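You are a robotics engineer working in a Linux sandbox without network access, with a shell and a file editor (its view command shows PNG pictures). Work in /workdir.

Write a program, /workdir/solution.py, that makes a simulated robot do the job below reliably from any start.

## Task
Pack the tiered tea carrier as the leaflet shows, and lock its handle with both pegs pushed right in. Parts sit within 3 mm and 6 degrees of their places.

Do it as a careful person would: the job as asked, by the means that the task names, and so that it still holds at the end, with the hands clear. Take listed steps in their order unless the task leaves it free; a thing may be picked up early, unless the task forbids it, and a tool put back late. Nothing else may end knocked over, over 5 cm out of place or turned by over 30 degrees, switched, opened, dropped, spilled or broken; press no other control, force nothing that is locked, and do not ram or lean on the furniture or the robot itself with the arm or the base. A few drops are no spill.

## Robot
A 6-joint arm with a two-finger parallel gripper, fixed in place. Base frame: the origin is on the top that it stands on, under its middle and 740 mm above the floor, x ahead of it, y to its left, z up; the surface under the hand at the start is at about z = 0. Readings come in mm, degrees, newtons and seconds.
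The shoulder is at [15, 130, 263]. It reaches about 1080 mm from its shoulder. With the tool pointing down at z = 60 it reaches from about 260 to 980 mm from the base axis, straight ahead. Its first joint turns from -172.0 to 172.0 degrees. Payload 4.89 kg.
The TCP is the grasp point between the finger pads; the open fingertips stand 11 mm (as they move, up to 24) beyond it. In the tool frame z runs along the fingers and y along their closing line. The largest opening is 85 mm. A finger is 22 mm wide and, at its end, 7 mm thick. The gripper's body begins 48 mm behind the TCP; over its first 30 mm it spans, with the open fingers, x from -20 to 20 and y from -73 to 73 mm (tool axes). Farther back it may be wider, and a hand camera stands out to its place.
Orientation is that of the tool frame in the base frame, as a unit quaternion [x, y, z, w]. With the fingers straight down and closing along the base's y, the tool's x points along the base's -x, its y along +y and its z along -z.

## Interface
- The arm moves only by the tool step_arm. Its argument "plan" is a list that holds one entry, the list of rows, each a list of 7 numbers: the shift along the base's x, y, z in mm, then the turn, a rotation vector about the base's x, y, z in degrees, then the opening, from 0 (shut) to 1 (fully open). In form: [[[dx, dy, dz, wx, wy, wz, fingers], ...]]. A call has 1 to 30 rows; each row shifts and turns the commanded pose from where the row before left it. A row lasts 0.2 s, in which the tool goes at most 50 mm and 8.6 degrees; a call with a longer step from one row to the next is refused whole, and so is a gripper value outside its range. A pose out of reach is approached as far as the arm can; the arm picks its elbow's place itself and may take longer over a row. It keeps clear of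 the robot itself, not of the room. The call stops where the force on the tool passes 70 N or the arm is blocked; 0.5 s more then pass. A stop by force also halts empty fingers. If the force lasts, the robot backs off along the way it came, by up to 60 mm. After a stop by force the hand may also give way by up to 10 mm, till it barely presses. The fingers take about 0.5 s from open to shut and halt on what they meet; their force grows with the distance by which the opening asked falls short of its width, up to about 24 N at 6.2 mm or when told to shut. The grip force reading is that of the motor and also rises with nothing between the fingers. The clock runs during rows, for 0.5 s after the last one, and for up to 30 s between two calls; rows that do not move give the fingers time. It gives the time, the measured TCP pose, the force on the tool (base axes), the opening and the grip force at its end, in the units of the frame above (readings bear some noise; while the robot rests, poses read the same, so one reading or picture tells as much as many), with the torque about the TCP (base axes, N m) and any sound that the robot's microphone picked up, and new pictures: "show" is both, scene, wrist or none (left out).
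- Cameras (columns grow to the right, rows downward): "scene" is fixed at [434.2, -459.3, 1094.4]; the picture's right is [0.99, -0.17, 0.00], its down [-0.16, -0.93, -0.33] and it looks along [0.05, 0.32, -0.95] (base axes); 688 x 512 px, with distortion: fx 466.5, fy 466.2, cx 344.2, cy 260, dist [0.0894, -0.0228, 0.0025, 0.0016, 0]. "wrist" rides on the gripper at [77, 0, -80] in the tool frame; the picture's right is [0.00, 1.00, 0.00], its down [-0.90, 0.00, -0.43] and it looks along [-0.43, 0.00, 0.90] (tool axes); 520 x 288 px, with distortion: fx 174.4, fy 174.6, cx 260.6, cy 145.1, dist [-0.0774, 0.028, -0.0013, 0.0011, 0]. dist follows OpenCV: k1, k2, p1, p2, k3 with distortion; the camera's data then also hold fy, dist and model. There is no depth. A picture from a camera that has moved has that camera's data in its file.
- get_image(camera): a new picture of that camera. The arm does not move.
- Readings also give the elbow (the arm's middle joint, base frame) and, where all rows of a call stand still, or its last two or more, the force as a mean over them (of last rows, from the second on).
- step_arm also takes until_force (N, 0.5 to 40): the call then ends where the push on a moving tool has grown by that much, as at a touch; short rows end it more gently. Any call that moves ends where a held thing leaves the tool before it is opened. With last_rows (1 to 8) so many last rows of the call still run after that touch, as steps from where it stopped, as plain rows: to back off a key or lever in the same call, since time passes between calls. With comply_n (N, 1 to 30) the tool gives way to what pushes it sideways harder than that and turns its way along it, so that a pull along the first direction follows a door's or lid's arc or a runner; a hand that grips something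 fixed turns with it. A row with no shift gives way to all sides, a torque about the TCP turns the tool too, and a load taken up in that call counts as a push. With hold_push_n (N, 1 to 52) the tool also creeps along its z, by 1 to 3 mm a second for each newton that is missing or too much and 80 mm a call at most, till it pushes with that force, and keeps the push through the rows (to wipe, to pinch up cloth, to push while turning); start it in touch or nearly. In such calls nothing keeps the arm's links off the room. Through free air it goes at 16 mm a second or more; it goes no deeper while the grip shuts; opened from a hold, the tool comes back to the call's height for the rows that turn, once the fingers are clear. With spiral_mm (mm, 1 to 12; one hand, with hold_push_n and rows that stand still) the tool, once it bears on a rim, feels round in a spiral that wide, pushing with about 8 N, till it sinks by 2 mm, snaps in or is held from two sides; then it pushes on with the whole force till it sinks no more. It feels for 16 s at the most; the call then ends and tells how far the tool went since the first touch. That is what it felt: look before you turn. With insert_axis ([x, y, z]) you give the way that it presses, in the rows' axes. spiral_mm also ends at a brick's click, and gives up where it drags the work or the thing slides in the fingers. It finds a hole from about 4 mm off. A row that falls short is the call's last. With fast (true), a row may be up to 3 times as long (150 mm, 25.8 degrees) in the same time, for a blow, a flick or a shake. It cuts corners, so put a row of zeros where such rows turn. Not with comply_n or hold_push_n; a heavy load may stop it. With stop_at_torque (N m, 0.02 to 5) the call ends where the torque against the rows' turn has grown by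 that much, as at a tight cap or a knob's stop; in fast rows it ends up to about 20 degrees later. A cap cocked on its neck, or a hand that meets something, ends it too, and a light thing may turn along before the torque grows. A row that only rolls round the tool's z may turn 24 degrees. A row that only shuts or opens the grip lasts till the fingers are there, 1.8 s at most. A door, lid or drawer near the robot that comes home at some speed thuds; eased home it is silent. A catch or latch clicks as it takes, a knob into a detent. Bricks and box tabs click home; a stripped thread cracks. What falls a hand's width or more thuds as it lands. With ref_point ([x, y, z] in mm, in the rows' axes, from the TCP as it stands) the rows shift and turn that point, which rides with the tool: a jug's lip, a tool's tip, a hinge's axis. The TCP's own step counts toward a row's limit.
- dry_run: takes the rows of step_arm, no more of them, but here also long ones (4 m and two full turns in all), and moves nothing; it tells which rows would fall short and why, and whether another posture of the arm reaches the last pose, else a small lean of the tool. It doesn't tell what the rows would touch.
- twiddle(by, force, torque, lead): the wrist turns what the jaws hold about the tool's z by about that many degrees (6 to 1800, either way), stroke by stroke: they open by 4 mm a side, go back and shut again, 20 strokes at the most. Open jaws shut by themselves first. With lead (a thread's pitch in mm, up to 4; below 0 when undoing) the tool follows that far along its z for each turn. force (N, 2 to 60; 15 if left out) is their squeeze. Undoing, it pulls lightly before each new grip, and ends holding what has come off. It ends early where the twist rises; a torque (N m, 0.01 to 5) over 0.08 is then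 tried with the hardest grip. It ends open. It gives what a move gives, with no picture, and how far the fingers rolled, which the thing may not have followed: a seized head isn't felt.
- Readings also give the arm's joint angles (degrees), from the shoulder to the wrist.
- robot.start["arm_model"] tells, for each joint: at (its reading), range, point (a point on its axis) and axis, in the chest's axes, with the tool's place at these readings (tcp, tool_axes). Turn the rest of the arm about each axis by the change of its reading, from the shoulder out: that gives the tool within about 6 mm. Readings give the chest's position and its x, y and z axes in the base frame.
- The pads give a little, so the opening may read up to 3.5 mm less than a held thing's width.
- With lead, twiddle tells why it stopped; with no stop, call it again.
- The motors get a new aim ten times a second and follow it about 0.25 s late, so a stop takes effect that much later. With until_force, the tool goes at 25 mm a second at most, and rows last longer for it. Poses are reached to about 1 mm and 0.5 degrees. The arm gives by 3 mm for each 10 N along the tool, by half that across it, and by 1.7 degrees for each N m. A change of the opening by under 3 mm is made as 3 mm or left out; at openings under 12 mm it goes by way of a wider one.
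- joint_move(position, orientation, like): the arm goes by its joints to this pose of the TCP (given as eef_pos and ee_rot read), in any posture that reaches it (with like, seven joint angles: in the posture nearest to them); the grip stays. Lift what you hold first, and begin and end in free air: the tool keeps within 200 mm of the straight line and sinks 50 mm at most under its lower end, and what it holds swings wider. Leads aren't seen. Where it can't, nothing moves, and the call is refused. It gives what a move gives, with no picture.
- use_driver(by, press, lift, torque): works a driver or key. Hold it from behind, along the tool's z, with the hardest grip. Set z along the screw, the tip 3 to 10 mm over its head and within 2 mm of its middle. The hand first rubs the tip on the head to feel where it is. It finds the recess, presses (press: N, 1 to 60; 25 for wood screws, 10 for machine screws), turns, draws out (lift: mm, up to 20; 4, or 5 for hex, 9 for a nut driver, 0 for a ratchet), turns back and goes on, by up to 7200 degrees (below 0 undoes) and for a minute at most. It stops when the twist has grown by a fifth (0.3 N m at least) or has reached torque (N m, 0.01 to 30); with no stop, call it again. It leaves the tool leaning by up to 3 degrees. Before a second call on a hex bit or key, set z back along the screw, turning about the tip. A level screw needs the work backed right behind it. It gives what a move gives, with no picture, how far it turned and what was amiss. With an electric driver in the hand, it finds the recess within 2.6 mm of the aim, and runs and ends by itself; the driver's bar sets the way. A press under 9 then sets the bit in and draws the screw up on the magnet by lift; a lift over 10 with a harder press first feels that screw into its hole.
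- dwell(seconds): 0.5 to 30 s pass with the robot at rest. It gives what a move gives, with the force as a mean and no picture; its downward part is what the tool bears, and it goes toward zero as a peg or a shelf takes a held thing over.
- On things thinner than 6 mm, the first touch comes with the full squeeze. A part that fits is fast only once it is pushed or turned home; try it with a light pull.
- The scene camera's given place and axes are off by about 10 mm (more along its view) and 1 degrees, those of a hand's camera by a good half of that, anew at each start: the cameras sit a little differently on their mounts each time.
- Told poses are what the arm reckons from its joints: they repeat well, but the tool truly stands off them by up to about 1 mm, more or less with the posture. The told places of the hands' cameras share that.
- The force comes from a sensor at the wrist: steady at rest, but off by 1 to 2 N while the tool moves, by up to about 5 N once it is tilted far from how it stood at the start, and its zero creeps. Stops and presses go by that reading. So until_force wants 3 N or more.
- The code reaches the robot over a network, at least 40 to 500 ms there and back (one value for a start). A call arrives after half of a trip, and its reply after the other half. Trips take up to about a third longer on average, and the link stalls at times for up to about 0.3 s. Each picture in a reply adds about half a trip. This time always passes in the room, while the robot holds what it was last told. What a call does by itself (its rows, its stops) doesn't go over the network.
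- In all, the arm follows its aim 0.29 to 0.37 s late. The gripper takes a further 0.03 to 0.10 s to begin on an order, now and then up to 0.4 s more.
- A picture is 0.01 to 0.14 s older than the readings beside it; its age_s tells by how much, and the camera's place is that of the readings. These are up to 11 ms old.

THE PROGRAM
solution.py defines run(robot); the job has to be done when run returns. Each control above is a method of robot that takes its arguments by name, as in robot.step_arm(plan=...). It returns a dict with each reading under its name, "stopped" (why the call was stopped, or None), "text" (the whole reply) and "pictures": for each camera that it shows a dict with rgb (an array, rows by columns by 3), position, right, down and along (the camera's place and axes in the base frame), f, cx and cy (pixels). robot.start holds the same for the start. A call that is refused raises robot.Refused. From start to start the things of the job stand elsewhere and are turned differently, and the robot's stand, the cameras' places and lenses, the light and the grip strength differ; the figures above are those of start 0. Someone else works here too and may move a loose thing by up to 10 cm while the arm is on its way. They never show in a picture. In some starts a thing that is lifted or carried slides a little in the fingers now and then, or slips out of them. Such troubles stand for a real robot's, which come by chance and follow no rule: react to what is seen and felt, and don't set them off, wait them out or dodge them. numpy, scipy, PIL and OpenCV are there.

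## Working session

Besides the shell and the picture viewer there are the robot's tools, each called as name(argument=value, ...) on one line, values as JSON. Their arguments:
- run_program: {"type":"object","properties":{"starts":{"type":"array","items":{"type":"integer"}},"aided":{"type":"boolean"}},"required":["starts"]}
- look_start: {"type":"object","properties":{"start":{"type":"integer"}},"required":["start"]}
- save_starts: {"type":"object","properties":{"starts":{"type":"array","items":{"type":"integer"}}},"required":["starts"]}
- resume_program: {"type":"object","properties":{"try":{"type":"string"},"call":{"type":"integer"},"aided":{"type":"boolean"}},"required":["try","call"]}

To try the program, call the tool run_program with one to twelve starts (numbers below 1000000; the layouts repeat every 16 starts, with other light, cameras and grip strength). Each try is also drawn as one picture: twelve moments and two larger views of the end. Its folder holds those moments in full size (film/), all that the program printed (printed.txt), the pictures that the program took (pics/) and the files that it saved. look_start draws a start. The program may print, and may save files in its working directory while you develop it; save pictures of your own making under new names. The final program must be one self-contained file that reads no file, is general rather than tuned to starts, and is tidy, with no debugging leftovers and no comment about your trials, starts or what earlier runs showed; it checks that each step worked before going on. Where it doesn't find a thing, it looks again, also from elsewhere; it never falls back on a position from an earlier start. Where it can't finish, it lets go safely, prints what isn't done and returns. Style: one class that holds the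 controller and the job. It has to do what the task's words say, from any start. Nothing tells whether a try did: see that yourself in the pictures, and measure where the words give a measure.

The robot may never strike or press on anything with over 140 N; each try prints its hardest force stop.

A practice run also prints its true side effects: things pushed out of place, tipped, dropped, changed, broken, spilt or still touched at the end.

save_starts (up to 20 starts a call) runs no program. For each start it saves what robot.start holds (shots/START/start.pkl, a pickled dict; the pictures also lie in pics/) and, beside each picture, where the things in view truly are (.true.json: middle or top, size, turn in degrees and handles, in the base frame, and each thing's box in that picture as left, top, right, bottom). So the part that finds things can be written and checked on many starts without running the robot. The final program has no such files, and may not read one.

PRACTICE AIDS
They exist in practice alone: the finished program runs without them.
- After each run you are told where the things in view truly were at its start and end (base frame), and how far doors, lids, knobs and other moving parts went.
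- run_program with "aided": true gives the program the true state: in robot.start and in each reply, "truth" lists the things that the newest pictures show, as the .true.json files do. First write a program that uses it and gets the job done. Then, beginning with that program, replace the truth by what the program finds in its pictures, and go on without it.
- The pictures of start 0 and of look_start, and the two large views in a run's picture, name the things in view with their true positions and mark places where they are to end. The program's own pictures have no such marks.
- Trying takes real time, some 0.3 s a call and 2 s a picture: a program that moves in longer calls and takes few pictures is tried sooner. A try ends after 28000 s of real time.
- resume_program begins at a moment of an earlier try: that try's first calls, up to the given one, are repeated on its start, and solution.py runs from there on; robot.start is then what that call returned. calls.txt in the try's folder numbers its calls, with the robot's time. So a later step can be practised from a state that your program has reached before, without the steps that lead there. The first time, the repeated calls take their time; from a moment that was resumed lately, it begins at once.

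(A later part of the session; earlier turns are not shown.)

```bash
cd /workdir; sed -n 420,790p src/e_job.py
```

```text
            if path is not None and self.in_reach(np.r_[path, [grasp], [shifted(grasp, shift) for shift in shifts]]):
                part.T = sides[side]
                return SimpleNamespace(part=part, path=path, hold=grips.poses[i], back=inv(grasp) @ hover, shifts=shifts)
        return None

    def pick(self, plan):
        """Take a part up as planned. Tells whether it was there to be taken."""
        part, self.opening = plan.part, plan.part.grips.wide
        part.misses.append(part.T @ plan.hold)
        views = [self.snap(plan.path)]
        if not self.track(part, views):
            return False
        near = twist(untwist(plan.back) * 42 / np.linalg.norm(plan.back[:3, 3]))
        views.append(self.snap(self.straight(part.T @ plan.hold @ near, 20)))
        if not self.track(part, views):
            self.move(self.straight(views[0].tool, 20))
            return False
        self.move(self.straight(part.T @ plan.hold, 5), until_force=8)
        self.close_on(part, inv(plan.hold))
        part.misses.pop()
        if is_big(part) and gap(part.T, self.frame.T) < 35 and abs(wrap(yaw_of(part.T) - yaw_of(self.frame.T), 180)) < 20:
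            self.straighten()
        else:
            self.move(through([self.tool()] + [shifted(self.tool(), shift) for shift in plan.shifts], 12))
        return True

    def straighten(self):
        """Lift a part that lies askew between the posts square to them, and check by its weight that it has come free.
        If one end stands high it is raised further, for the part would jam on its way to the level."""
        part, start, force = self.held.part, self.tool(), self.reply["wrist_force"][2]
        slope = np.degrees(np.arcsin(part.T[2, 0]))
        steeper = about(part.shape.middle, pose(pitch=-(slope + 13 * np.sign(slope)) * (abs(slope) > 13)))
        height = carry(part.T, corners(hull(part.shape.boxes)[0])[::2])[:, 2].max() + 10
        self.move(self.straight(self.aim(nearest_turn(180, self.frame.T, part.T) @ pose(z=height) @ steeper), 3))
        if force - self.reply["wrist_force"][2] > 4.5:
            self.move(self.straight(start, 3))
            self.let_go()
            raise RuntimeError(f"the {part.kind} is wedged between the posts")

    def close_on(self, part, in_hand):
        """Shut the fingers, and check by their opening, and for a big part by a picture, that they hold it as meant."""
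        look, seen = is_big(part) and part.grips is GRIPS[part.kind], None
        self.grip(0, "wrist" if look else "none")
        if abs(self.reply["opening"] - part.grips.width) > part.grips.slack:
            mislay(part, part.T[:3, 3])
            raise RuntimeError(f"the fingers didn't close on the {part.kind}")
        if look:
            view = self.last_view()
            fit = fit_edges(part.shape, view.tool @ in_hand, [view], IN_FINGERS, 2.5)
            if fit.share < 0.15:
                raise RuntimeError(f"the {part.kind} isn't held as meant")
            seen = inv(view.tool) @ fit.T if fit.share > 0.4 else in_hand
            in_hand = in_hand @ twist(untwist(inv(in_hand) @ seen) / 2)
        self.held = SimpleNamespace(part=part, origin=part.T, T=in_hand, seen=seen)

    def fetch(self, loose, targets):
        """Go for one of some parts that are alike, to hold it in a way that suits one of the targets; if none can be held so, shift one."""
        loose.sort(key=lambda part: gap(part.T, targets[0]))
        plan = next(filter(None, (self.choose_grasp(part, GRIPS[part.kind], targets) for part in loose if is_ready(part))), None)
        if plan:
            self.pick(plan)
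        else:
            self.shift(loose[0])

    # ------------------------------------------------------------ putting a part down

    def aim(self, target, shift=(0, 0, 0)):
        """The tool pose that holds the part shifted from a target, along the target's axes."""
        return target @ pose(*shift) @ inv(self.held.T)

    def offset(self, target):
        """Where the held part is, as seen from a target."""
        return (inv(target) @ self.tool() @ self.held.T)[:3, 3]

    def lower(self, target):
        """Lower the held part gently until it rests, or has been pushed up a little in a weak grip. Gives its height above the target."""
        self.step(line(self.tool(), self.aim(target, -7 * UP), 1.2, True), until_force=5)
        return self.offset(target)[2]

    def let_go(self):
        part = self.held.part
        part.T, self.held = self.tool() @ self.held.T, None
        self.grip(part.grips.width + 9)

    def withdraw(self, height=75):
        """Rise straight up, open the hand and take a picture."""
        self.move(self.straight(shifted(self.tool(), height * UP), 20))
        self.opening = OPEN
        return self.snap(np.repeat([self.tool()], 2, axis=0))

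    def free_spots(self, part):
        """Poses, turned in all ways, at an easy reach where a fresh picture shows bare table and nothing is known to stand."""
        bearing, size = polar(self.frame.T)[0], np.abs(part.shape.boxes[:, :4]).max() + 45
        spots = from_polar([(bearing + aside, radius, 0, 0, 0, 0) for aside in range(-70, 71, 7) for radius in range(420, 741, 40)]) @ DOWN
        spots = spots[body_gaps(spots, np.array([[-size, size, -size, size, 0, 50]]), self.obstacles(without=part)).min(1) > 0]
        view, patch = self.overview(), np.vstack([ring(size + 30, 12), ring(size / 2, 6)])
        bare = colour_map(view, "table")[pixels(view, project(view, carry(spots, patch))[0])].min(1) > 0.5
        if not bare.any():
            raise RuntimeError(f"there is no room for the {part.kind}")
        spots = cheapest(spots, np.where(bare, [gap(spot, self.frame.T) for spot in spots], np.inf), 12)[::3]
        return np.concatenate([spot @ turns(30) for spot in spots])

    def set_down(self, spots):
        """Stand the held part on the table in one of these poses."""
        part = self.held.part
        targets = cheapest(spots, self.put_costs(part, spots @ inv(self.held.T)), 8)
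        number, path = self.way_to([self.aim(target, 45 * UP) for target in targets])
        self.move(path)
        if not self.step(self.straight(self.aim(targets[number], 12 * UP), 5), until_force=6):
            self.lower(targets[number])
        self.let_go()
        part.T = pose(*part.T[:2, 3], 0, yaw_of(part.T))
        self.move(self.straight(self.tool() @ pose(z=-45), 10))
        self.withdraw()
        if part.fallen:
            mislay(part, part.T[:3, 3])

    def transfer(self, part, grips, spots, lie, tip=np.eye(4)):
        """Move a part to one of these poses, tipping it into a lie on the way. Tells whether there was a way to do so."""
        plan = self.choose_grasp(part, grips, spots @ inv(tip))
        if plan and self.pick(plan):
            self.held.T = self.held.T @ tip
            lay(part, lie, part.T @ tip)
            self.set_down(spots)
        return bool(plan)

    def shift(self, part):
        """Move a part to a free spot where it can be held in any way. One that has fallen over is tipped back,
        or else put where that can be done."""
        usual, spots = GRIPS[part.lie], self.free_spots(part)
        if part.lie in LIES:
            tip = tip_over(part.lie)
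            if self.transfer(part, usual, spots, LIES[part.lie][0], tip):
                return
            costs = self.put_costs(part, spots[:, None] @ usual.poses) + self.put_costs(part, spots[:, None] @ inv(tip) @ usual.poses).min(0)
            spots = spots[np.argsort(costs.min(1))[:10]]
        if not any(self.transfer(part, grips, spots, part.lie) for grips in [usual, *SPARE_GRIPS.get(part.lie, ())]):
            mislay(part, part.T[:3, 3])
            raise RuntimeError(f"there is no way to hold the {part.kind}")

    # ------------------------------------------------------------ packing

    def target(self, kind, seat):
        """Where a part belongs; it follows the tier that it stands in or on."""
        tiers = [part.seat for part in self.packed() if "tier" in part.kind]
        if not tiers or kind in ("handle", "peg"):
            return self.frame.T @ seat
        return self.frame.T @ pose(*tiers[-1][:2, 3], 0, wrap(yaw_of(tiers[-1]), 180)) @ seat

    def line_up(self, path, **options):
        """Move, then measure the held part and the carrier. Tells whether the carrier was made out."""
        view = self.snap(path, **options)
        self.track_held(view)
        return self.track_carrier(view, [(self.held.part.shape.boxes, view.tool @ self.held.T)])

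    def peeks(self):
        """Tool poses nearby, the best first, from which the hand and the held part hide little of the carrier."""
        view, edges = self.last_view(), carry(self.frame.T, self.carrier().edges[::4, :3])
        place, into = view.tool[:3, 3], inv(view.tool @ self.held.T)
        goals, costs = [], []
        for shift, turn in itertools.product(np.vstack([ring(70, 8, 20), ring(120, 12, 20)]), (0, -45, 45, -90, 90)):
            goals.append(about(place, pose(*shift, turn)) @ view.tool)
            points = carry(view.tool @ inv(goals[-1]), edges)
            hidden = blocked(carry(into, points), (into @ view.camera)[:3, 3], self.held.part.shape.boxes, 3)
            costs.append(-8 * (view.valid[pixels(view, project(view, points)[0])] * ~hidden).mean())
        rolls = solve_arm(np.array([view.tool] + goals)).joints[:, 5]
        return cheapest(goals, costs + np.abs(rolls[1:] - rolls[0]) / 90 + crowding(clearances(np.array(goals), *self.outfit())), 12)

    def peek(self):
        """Measure the carrier from beside it; failing that, put the held part back and look from all round."""
        peeks = self.peeks()
        if any(self.line_up(self.way_to(peeks[first::3])[1]) for first in range(3)):
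            return
        self.put_back()
        any(self.track_carrier(self.look_at(self.frame.T[:3, 3] + 60 * UP, 330, yaw_of(self.frame.T) + turn)) for turn in (45, 135, 225, 315))
        raise RuntimeError("the carrier can't be made out")

    def bring(self, seat, shift):
        """Carry the held part to a shift from its seat. Gives the seat, turned as suits the hand."""
        part = self.held.part
        seats = seat @ turns(part.shape.period)
        seats = cheapest(seats, self.put_costs(part, self.frame.T @ seats @ inv(self.held.T)), 6)
        if not seats:
            self.set_down(self.free_spots(part))
            raise RuntimeError(f"the {part.kind} had to be held in another way")
        number, path = self.way_to([self.aim(self.frame.T @ seat, shift) for seat in seats])
        before = self.frame.T
        if not self.line_up(path):
            self.peek()
        if gap(before, self.frame.T) > 8 or abs(wrap(yaw_of(before) - yaw_of(self.frame.T))) > 5:
            raise RuntimeError("the carrier has been moved")
        self.move(self.way_to([self.aim(self.frame.T @ seats[number], shift)])[1])
        return seats[number]

    def measure_seat(self, part, seat, view):
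        """How far a part that was let go in the carrier lies from its seat, and how well that is seen."""
        self.track_carrier(view, [(part.shape.boxes, part.T)])
        target, screens = self.target(part.kind, seat), [(self.carrier().boxes, self.frame.T)]
        fit = max((fit_edges(part.shape, T, [view], (3, 3, 1.5, 2, 2, 3), screens=screens) for T in (target, part.T)), key=lambda fit: fit.share)
        part.T = fit.T
        return inv(target) @ fit.T, fit.share

    def sits(self, part, seat, view):
        """Tells whether a picture shows a part right in its seat; if so, it counts as packed."""
        kind = part.kind
        off, share = self.measure_seat(part, seat, view)
        if share < 0.4 or np.linalg.norm(off[:2, 3]) > 2.5 or off[2, 3] > 2.2 or tilt_of(off) > (2 if "tier" in kind or kind == "lid" else 5):
            part.fallen = True
            if share < 0.4:
                mislay(part, part.T[:3, 3])
            return False
        part.seat = inv(self.frame.T) @ self.target(kind, seat) @ (pose(*off[:2, 3], 0, yaw_of(off)) if "tier" in kind else np.eye(4))
        self.set_frame(self.frame.T)
        return True

    def put(self, seat):
        """Lower the held part into its seat, let go, and check that it sits there."""
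        part, kind = self.held.part, self.held.part.kind
        big = is_big(part)
        ready = (32 if kind == "handle" else 9 if big else 14) * UP
        seat = self.bring(seat, (OVER_POSTS - seat[2, 3]) * UP)
        for aside in ((0, 0, 0), *ring(1.3, 6)[[0, 3, 2, 5, 4, 1]]):
            self.line_up(self.straight(self.aim(self.frame.T @ seat, ready + 2 * UP), 5), until_force=6)
            target = self.target(kind, seat) @ pose(*aside)
            self.move(self.straight(self.aim(target, ready), 3))
            if self.lower(target) < (2.8 if big else 12):
                break
        else:
            raise RuntimeError(f"the {kind} doesn't go down into its place")
        self.let_go()
        if not self.sits(part, seat, self.withdraw()):
            raise RuntimeError(f"the {kind} doesn't sit right")

    def insert_peg(self, seat):
        """Feel the handle's height with the held peg's head, feed the peg into its hole, let go, and push it home."""
        part = self.held.part
        self.bring(seat @ PEG_REST, 30 * UP)
        self.line_up(self.straight(self.aim(self.frame.T @ seat @ PEG_REST, 13 * UP), 5), until_force=6)
        home = self.frame.T @ seat
        self.held.T = self.held.T @ pose(z=-self.lower(home @ PEG_REST))
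        if not self.reply["stopped"]:
            raise RuntimeError("the handle can't be felt with the peg")
        around = [self.aim(home @ PEG_REST, shift) for shift in ((0, 0, 4), (-22, 0, 4))] + [self.aim(home, (-31, 0, 2))]
        self.move(through([self.tool()] + around, 6))
        for aside, rise in ((0, 0), (0, -0.8), (0, 0.8), (1.2, 0), (-1.2, 0)):
            start, end = (self.aim(home @ pose(x, aside, rise) @ PEG_SLANT) for x in (-28, -14))
            self.move(self.straight(start, 2))
            self.step(line(self.tool(), end, 1.5, True), until_force=5)
            if self.offset(home)[0] > -19:
                self.let_go()
                return self.push_peg(part, seat)
        self.move(self.straight(self.aim(home, (-32, 0, 1)), 5))
        raise RuntimeError("the peg doesn't go into its hole")

    def peg_gap(self, part, seat, view):
        """How far a peg in its hole is from home, or None if it isn't seen there."""
        self.track_carrier(view, [(part.shape.boxes, part.T)])
        screens = [(self.carrier().boxes, self.frame.T)]
        fit = max((fit_edges(part.shape, self.frame.T @ seat @ pose(-out), [view], (3, 1, 0.3, 1, 1, 2), screens=screens)
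                   for out in range(0, 25, 3)), key=lambda fit: fit.share)
        if fit.share < 0.45:
            return None
        part.T = fit.T
        return -(inv(self.frame.T @ seat) @ fit.T)[0, 3]

    def push_peg(self, part, seat):
        """Push a peg that is in its hole right in with the shut fingertips, and check it."""
        for beyond in (1.5, 2.5, 4, None):
            out = self.peg_gap(part, seat, self.withdraw(50))
            if out is None:
                out = self.peg_gap(part, seat, self.look_at(part.T[:3, 3], 190, yaw_of(part.T) + 90))
            if out is None:
                mislay(part, part.T[:3, 3])
                raise RuntimeError("the peg isn't in its hole")
            if out < 1 and beyond != 1.5:
                part.seat = seat
                return self.set_frame(self.frame.T)
            if beyond is None:
                raise RuntimeError("the peg doesn't go right in")
            home, self.opening = self.frame.T @ seat, 0
            costs = crowding(np.min([clearances(home @ pose(x) @ PEG_PUSHES, 0, self.obstacles(without=part)) for x in (0, -out - 6)], axis=0))
            pushes = cheapest(PEG_PUSHES, costs + 0.2 * np.arange(len(costs)) - PEG_PUSHES[:, :3, 0] @ (inv(home) @ self.tool())[:3, 0], 4)
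            number, path = self.way_to([home @ pose(-out - 6, 0, 30) @ push for push in pushes])
            self.move(path)
            self.move(self.straight(home @ pose(-out - 6) @ pushes[number], 5), until_force=6)
            self.step(line(self.tool(), home @ pose(beyond) @ pushes[number], 1.5, True), until_force=4 + 2 * beyond)
            self.move(self.straight(home @ pose(-8) @ pushes[number], 5))

    def check_seat(self, part, seat):
        """Look whether a part that has got near its seat by itself sits right."""
        view = self.look_at(part.T[:3, 3] + part.shape.height * UP, 200, polar(self.tool())[3] + 40)
        return self.track(part, [view]) and self.sits(part, nearest_turn(part.shape.period, seat, inv(self.frame.T) @ part.T), view)

    def do_step(self, kind, seat):
        """Bring one part of a kind to its seat, going on from wherever an earlier attempt has left it."""
        loose = [part for part in self.parts if part.kind == kind and part.seat is None]
        if self.held and self.held.part.grips is not GRIPS[kind]:
            self.put_back()
        for _ in range(TRIES):
            if self.held:
                return self.insert_peg(seat) if kind == "peg" else self.put(seat)
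            for part in loose:
                if part.T is None:
                    self.hunt(part)
                off = inv(self.target(kind, seat)) @ part.T
                if part.lie == kind and np.linalg.norm(off[:3, 3]) < 25:
                    if kind == "peg" and abs(off[1, 3]) < 5 and abs(yaw_of(off)) < 25:
                        return self.push_peg(part, seat)
                    if kind != "peg" and self.check_seat(part, seat):
                        return
            if all(part.T is not None for part in loose):
                self.fetch(loose, self.target(kind, seat) @ turns(SHAPES[kind].period))
        raise RuntimeError(f"the {kind} can't be taken up")

    # ------------------------------------------------------------ the whole job

    def get_clear(self):
        """Raise the hand. It keeps hold of what it carries, and eases off anything else."""
        if not self.held and self.opening == 0:
            self.grip(min(self.reply["opening"] + 12, OPEN))
        start = self.tool()
        for height in (120, 60, 30) if start[2, 3] < 260 else ():
            keys = [shifted(start, shift) for shift in way_out(start, height, *self.outfit()) or [height * UP]]
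            if self.in_reach(np.array(keys)):
                self.step(through([start] + keys, 15))
                return

    def put_back(self):
        """Stand what the hand holds on the table, best where it came from."""
        if self.held:
            part, origin = self.held.part, self.held.origin
            self.set_down(origin @ turns(part.shape.period) if origin[2, 3] < 2 and not part.fallen else self.free_spots(part))

    def attempt(self, *actions):
        """Run actions in turn. Gives the trouble that ended them, if any: a failed check, a refused call or a useless picture."""
        try:
            for action in actions:
                action()
        except (RuntimeError, self.robot.Refused, ValueError) as trouble:
            return trouble
        return None

    def insist(self, action):
        """Try an action a few times, now and then with a fresh grip. Gives the last trouble if all tries fail."""
        trouble = self.attempt(action)
        for again in range(1, TRIES):
            if trouble:
                self.attempt(self.get_clear, self.look_again)
                trouble = self.attempt(*([] if again % 2 else [self.put_back]), action)
        return trouble

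    def pack(self):
        trouble = self.insist(self.take_stock)
        for kind, seat in STEPS:
            trouble = trouble or self.insist(partial(self.do_step, kind, seat))
        if trouble:
            self.insist(self.put_back)
            left = ", ".join(kind for kind, _ in STEPS[len(self.packed()) - 1:])
            print(f"Not done, because {trouble}. Still to be packed: {left}.")
        self.attempt(self.get_clear)


def run(robot):
    Packer(robot).pack()
```

```bash
cd /workdir; cat src/a_geom.py src/b_shapes.py
```

```text
"""Pack the tiered tea carrier and lock its handle with both pegs.

Lengths are in mm and angles in degrees. A pose is a 4 x 4 matrix in the base frame. A part's
own frame has its origin in the middle of its underside and its x along its length.
"""
import itertools
from functools import partial
from types import SimpleNamespace

import cv2
import numpy as np
from scipy.ndimage import uniform_filter
from scipy.optimize import minimize
from scipy.spatial.transform import Rotation


# ---------------------------------------------------------------- poses

def pose(x=0.0, y=0.0, z=0.0, yaw=0.0, pitch=0.0, roll=0.0):
    T = np.eye(4)
    T[:3, :3] = Rotation.from_euler("ZYX", [yaw, pitch, roll], degrees=True).as_matrix()
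    T[:3, 3] = x, y, z
    return T


def twist(step):
    """The pose of a small step: a shift, then a rotation vector in radians."""
    T = np.eye(4)
    T[:3, :3] = Rotation.from_rotvec(step[3:]).as_matrix()
    T[:3, 3] = step[:3]
    return T


def untwist(T):
    return np.r_[T[:3, 3], Rotation.from_matrix(T[:3, :3]).as_rotvec()]


def inv(T):
    return np.linalg.inv(T)


def about(point, T):
    """The same motion with its turn made about a point."""
    return pose(*point) @ T @ inv(pose(*point))


def carry(T, points):
    return points @ np.swapaxes(T[..., :3, :3], -1, -2) + T[..., None, :3, 3]


def wrap(angle, period=360.0):
    return (angle + period / 2) % period - period / 2


def yaw_of(T):
    return np.degrees(np.arctan2(T[1, 0], T[0, 0]))


def tilt_of(T):
    return np.degrees(np.arccos(np.clip(T[2, 2], -1, 1)))


def gap(A, B):
    """The level distance between two poses."""
    return np.linalg.norm(A[:2, 3] - B[:2, 3])


def ring(radius, count, z=0.0, x=0.0):
    a = (np.arange(count) + 0.5) * 2 * np.pi / count
    return np.c_[x + radius * np.cos(a), radius * np.sin(a), np.full(count, z)]


def lattice(xs, ys, zs):
    return np.array(list(itertools.product(xs, ys, zs)), float)


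def corners(box):
    return lattice(box[0:2], box[2:4], box[4:6])


def cheapest(options, costs, count):
    """The few options that cost least, in order; an endless cost rules one out."""
    return [options[i] for i in np.argsort(costs)[:count] if np.isfinite(costs[i])]

# ---------------------------------------------------------------- the parts' shapes
# A box is (x0, x1, y0, y1, z0, z1). An edge sample is a row of 13 numbers: its place, its
# direction, the normals of the two faces that meet there, and its sort.

SMOOTH, CREASE, BRIGHT_RIM = 0, 1, 2


def both_ends(*boxes):
    return [b for x0, x1, *rest in boxes for b in ((x0, x1, *rest), (-x1, -x0, *rest))]


def rim_boxes(a, b, inner_a, inner_b, z0, z1):
    return both_ends((inner_a, a, -b, b, z0, z1)) + [(-a, a, inner_b, b, z0, z1), (-a, a, -b, -inner_b, z0, z1)]


def box_edges(boxes, spacing):
    """Samples of the outward edges of a body that is made of boxes."""
    rows, eye, solid = [], np.eye(3), np.array(boxes, float).reshape(-1, 3, 2)
    for box, axis, i, j in itertools.product(solid, range(3), (0, 1), (0, 1)):
        u, v = (axis + 1) % 3, (axis + 2) % 3
        length = box[axis, 1] - box[axis, 0]
        count = max(1, round(length / spacing))
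        for k in range(count):
            place = eye[axis] * (box[axis, 0] + length * (k + 0.5) / count) + eye[u] * box[u, i] + eye[v] * box[v, j]
            rows.append([*place, *eye[axis], *eye[u] * (2 * i - 1), *eye[v] * (2 * j - 1), CREASE])
    edges = np.unique(np.array(rows), axis=0)
    for a, b in ((1, 1), (1, -1), (-1, 1)):
        probe = (edges[:, :3] + 0.2 * (a * edges[:, 6:9] + b * edges[:, 9:12]))[:, None]
        edges = edges[~((probe > solid[..., 0]) & (probe < solid[..., 1])).all(2).any(1)]
    return edges


def circle_edge(radius, z, count, x=0.0, up=1, outward=1, sort=CREASE):
    out = ring(1, count)
    face = np.tile([0, 0, up], (count, 1))
    return np.c_[ring(radius, count, z, x), np.cross(face, out), face, outward * out, np.full(count, sort)]


def side_edges(radius, z, flare=0.0, count=48):
    """Samples round a turned wall; only those on the outline show."""
    out = ring(1, count)
    facets = [carry(pose(yaw=turn * 180 / count), out) - [0, 0, flare] for turn in (-1, 1)]
    return np.c_[ring(radius, count, z), out * flare + [0, 0, 1], *facets, np.full(count, SMOOTH)]


def round_boxes(radius, z0, z1):
    return [(-radius * a, radius * a, -radius * b, radius * b, z0, z1) for a, b in ((0.92, 0.38), (0.7, 0.7), (0.38, 0.92))]


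def box_halo(x0, x1, b, top, margin, spacing=20):
    """Rows (x, y, height, outward x, outward y) of places just beside an oblong."""
    xs = np.linspace(x0, x1, int((x1 - x0) / spacing) + 4)[1:-1]
    ys = np.linspace(-b, b, int(2 * b / spacing) + 4)[1:-1]
    return np.array([(x, s * (b + margin), top, 0, s) for x in xs for s in (-1, 1)]
                    + [(x + s * margin, y, top, s, 0) for y in ys for x, s in ((x0, -1), (x1, 1))], float)


def moved_boxes(boxes, T):
    points = np.array([carry(T, corners(box)) for box in boxes])
    return np.stack([points.min(1), points.max(1)], 2).reshape(-1, 6)


def moved_edges(edges, T):
    return np.c_[carry(T, edges[:, :3]), (edges[:, 3:12].reshape(-1, 3, 3) @ T[:3, :3].T).reshape(-1, 9), edges[:, 12]]


def hull(boxes):
    return np.c_[boxes[:, 0::2].min(0), boxes[:, 1::2].max(0)].reshape(1, 6)


def round_halo(radius, top):
    return np.c_[ring(radius, 16, top), ring(1, 16)[:, :2]]


def make_body(boxes, lumps, period, **more):
    """boxes: for keeping clear; lumps: convex pieces, by their corners; period: the turn that leaves the part the same."""
    middle = (lumps.min((0, 1)) + lumps.max((0, 1))) / 2
    return SimpleNamespace(boxes=boxes, lumps=lumps, period=period, middle=middle, size=np.linalg.norm(lumps - middle, axis=2).max(), **more)


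def make_shape(boxes, edges, skin, halo, period, cell, colours, profile=()):
    """skin: (colour, points) that show from above; cell: the step of a search for the part;
    colours: what its middle may look like; profile: the radii and heights of a turned part."""
    lumps = [np.vstack([ring(radius, 20, z) for radius, z in profile])] if profile else [corners(box) for box in boxes]
    return make_body(np.array(boxes, float), np.array(lumps), period, edges=np.vstack(edges), skin=skin, halo=halo,
                     cell=cell, colours=colours, height=skin[-1][1][0, 2])


def tier_shape(pockets, radius, ribs):
    boxes = rim_boxes(80, 55, 74, 49, 5, 51) + [(-80, 80, -55, 55, 5, 14)]
    edges = [box_edges(boxes, 7)] + [circle_edge(radius, 14, 20, x, outward=-1) for x in pockets]
    rim = np.vstack([lattice(range(-60, 61, 20), (-52, 52), [51]), lattice((-77, 77), range(-40, 41, 20), [51])])
    skin = [("red", rim), ("red", np.vstack([ring(radius / 2, 5, 10, x) for x in pockets])),
            ("gold", np.vstack([lattice(ribs, (-14, 0, 14), [14]), lattice((-30, 0, 30), (-29, 29), [14])]))]
    return make_shape(boxes + [(-73, 73, -48, 48, 0, 5)], edges, skin, box_halo(-80, 80, 55, 51, 7), 180, 6, ("red", "gold"))


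def frame_shape():
    boxes = rim_boxes(97, 63, 74, 49, 0, 18) + [(-97, 97, -63, 63, 0, 13)]
    boxes += both_ends((82.3, 91.7, -17.8, 17.8, 0, 139), (82.3, 91.7, -10, 10, 0, 166.5))
    skin = [("dark", lattice(range(-90, 91, 30), (-56, -20, 20, 56), [18])),
            ("dark", lattice((-87, 87), (-6, 6), (60, 100, 135, 155)))]
    return make_shape(boxes, [box_edges(boxes, 7)], skin, box_halo(-97, 97, 63, 18, 8), 180, 7, ("dark",))


def lid_shape():
    boxes = [(-80, 80, -55, 55, 5, 13)]
    edges = [box_edges(boxes, 6), circle_edge(9.3, 31, 14)]
    skin = [("red", lattice((-75, -55, -35, 35, 55, 75), (-50, -28, 0, 28, 50), [13])), ("red", lattice([0], (-34, 34), [13]))]
    boxes += [(-73, 73, -48, 48, 0, 5)] + round_boxes(10, 13, 31)
    return make_shape(boxes, edges, skin, box_halo(-80, 80, 55, 13, 7), 180, 6, ("red", "yellow"))


def handle_shape():
    boxes = [(-81.2, 81.2, -18, 18, 0, 12), (-114, 114, 11, 18, 0, 12), (-114, 114, -18, -11, 0, 12),
             (-62, 62, -7, 7, 38, 52), (-62.5, 62.5, -8.9, 8.9, 40, 50)]
    boxes += both_ends((92.8, 114, -18, 18, 0, 12), (48.5, 59.5, -7, 7, 12, 38))
    skin = [("dark", lattice((-108, -72, -40, -15, 15, 40, 72, 108), (-12, 12), [12])), ("dark", lattice(range(-56, 57, 28), [0], [48]))]
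    return make_shape(boxes, [box_edges(boxes, 5)], skin, box_halo(-114, 114, 18, 12, 7), 180, 5, ("dark",))


def peg_shape():
    """The origin is under the head's middle and the shank points along x."""
    boxes = [(-8.6, 8.6, -7.6, 7.6, 0.4, 19.6), (8.6, 29, -4, 4, 1, 8)]
    tip = [(33.7, y, z, 0, 1, 0, 1, 0, 0, 0, 0, s, CREASE) for y in (-1.2, 0, 1.2) for z, s in ((2.6, -1), (6.4, 1))]
    edges = box_edges(boxes, 2.5)
    skin = [("tan", lattice((-4, 4), (-4, 4), [17])), ("tan", lattice((14, 19, 24, 29), [0], [6]))]
    head, shank = box_halo(-9, 9, 8, 20, 5, 9), box_halo(9, 34, 4, 8, 5, 9)
    halo = np.vstack([head[head[:, 3] < 1], shank[shank[:, 3] > -1]])
    return make_shape(boxes + [(29, 34, -2, 2, 2.5, 6.5)], [edges[edges[:, 0] < 28.9], tip], skin, halo, 360, 3, ("tan",))


def caddy_shape(colour):
    edges = [circle_edge(23.7, 33, 40), circle_edge(23.3, 0.5, 24, up=-1)] + [side_edges(23.7, z) for z in (6, 13, 20, 27)]
    skin = [(colour, np.vstack([ring(19, 10, 33), ring(8, 4, 33)]))]
    return make_shape(round_boxes(23.5, 0, 33), edges, skin, round_halo(29, 33), 0, 4, (colour,), ((23.5, 0), (23.7, 33)))


def cup_shape():
    edges = [circle_edge(20, 32.7, 32, sort=BRIGHT_RIM), circle_edge(17.7, 32.7, 32, outward=-1, sort=BRIGHT_RIM)]
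    edges += [side_edges(r, z, 0.1) for r, z in ((18, 14), (18.7, 20))]
    skin = [("white", np.vstack([ring(18, 12, 33), ring(8, 4, 33)]))]
    boxes, profile = round_boxes(18.5, 12, 32) + round_boxes(15, 0, 12), ((13.8, 0), (16.3, 3), (17.9, 8), (19.9, 33))
    return make_shape(boxes, edges, skin, round_halo(25, 33), 0, 3, ("white",), profile)


SHAPES = {
    "frame": frame_shape(),
    "caddy tier": tier_shape((-34, 34), 25, (-5, 0, 5)),
    "cup tier": tier_shape((-47, 0, 47), 18.7, (-23.5, 23.5)),
    "lid": lid_shape(),
    "handle": handle_shape(),
    "green caddy": caddy_shape("green"),
    "yellow caddy": caddy_shape("yellow"),
    "cup": cup_shape(),
    "peg": peg_shape(),
}
KINDS = list(SHAPES)

# How a part may lie after a fall. Each lie comes from an earlier one by a turn about z and a tip backwards about y.
# Then follow the height of the part's middle in both, and the width along y and the period in the new one.
LIES = {
    "peg on end": ("peg", 0, 90, 10, 9, 16, 360),
    "peg upside down": ("peg on end", 0, 90, 9, 10, 16, 360),
    "peg on its left side": ("peg on end", 90, 90, 9, 8, 20, 360),
    "peg on its right side": ("peg on end", -90, 90, 9, 8, 20, 360),
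    "cup on its side": ("cup", 0, 85, 20, 18.9, 39, 360),
    "cup upside down": ("cup on its side", 0, 95, 18.9, 13, 39, 0),
    "green caddy on its side": ("green caddy", 0, 90, 16.5, 23.7, 47.5, 360),
    "green caddy upside down": ("green caddy on its side", 0, 90, 23.7, 16.5, 47.5, 0),
    "yellow caddy on its side": ("yellow caddy", 0, 90, 16.5, 23.7, 47.5, 360),
    "yellow caddy upside down": ("yellow caddy on its side", 0, 90, 23.7, 16.5, 47.5, 0),
    "handle on its edge": ("handle", 90, 27, 26, 31.3, 228, 360),
    "handle on its side": ("handle on its edge", 0, 75.7, 31.3, 14.5, 228, 360),
}


def tip_over(lie):
    """The pose that the frame of the earlier lie has in this one."""
    _, turn, tip, before, after, *_ = LIES[lie]
    return pose(z=after, pitch=-tip) @ pose(z=-before, yaw=turn)


def own_frame(lie):
    """The pose that a part's own frame has in the frame of one of its lies."""
    return tip_over(lie) @ own_frame(LIES[lie][0]) if lie in LIES else np.eye(4)


def lying_shape(lie):
    shape = SHAPES[next(kind for kind in KINDS if lie.startswith(kind + " "))]
    T = own_frame(lie)
    return make_body(moved_boxes(shape.boxes, T), carry(T, shape.lumps), LIES[lie][6])


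SHAPES.update({lie: lying_shape(lie) for lie in LIES})

LEAFLET = np.array([[-210, 210, -3, 3, 0, 297]], float), pose(y=-67, roll=-26.8)
LEAFLET_TILES = carry(LEAFLET[1], lattice(range(-220, 220, 44), [0], range(-8, 297, 44))[:, None] + corners((0, 44, -4, 4, 0, 44)))
BEHIND_LEAFLET = np.array([[-210, 210, 0, 130, 0, 120], [-1500, 1500, 130, 400, 0, 1500]], float)

# The leaflet's steps: each part with its place in the frame.
STEPS = [
    ("caddy tier", pose(z=13)),
    ("green caddy", pose(-34, 0, 22.5)),
    ("yellow caddy", pose(34, 0, 22.5)),
    ("cup tier", pose(z=59)),
    ("cup", pose(0, 0, 68.5)),
    ("cup", pose(-47, 0, 68.5)),
    ("cup", pose(47, 0, 68.5)),
    ("lid", pose(z=105)),
    ("handle", pose(z=139)),
    ("peg", pose(-100.6, 0, 151)),
    ("peg", pose(100.6, 0, 151, 180)),
]


def joined(members):
    """One shape from shapes at poses that are about square to one another, less the edges where they touch."""
    boxes, edges = [], []
    for shape, T in members:
        boxes.append(moved_boxes(shape.boxes, pose(*T[:3, 3], 180 * round(yaw_of(T) / 180))))
        edges.append(moved_edges(shape.edges, T))
    for i, j in itertools.permutations(range(len(members)), 2):
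        points = edges[i][:, None, :3]
        edges[i] = edges[i][~((points > boxes[j][:, 0::2] - 1.2) & (points < boxes[j][:, 1::2] + 1.2)).all(2).any(1)]
    return SimpleNamespace(boxes=np.vstack(boxes), edges=np.vstack(edges), period=180)
```

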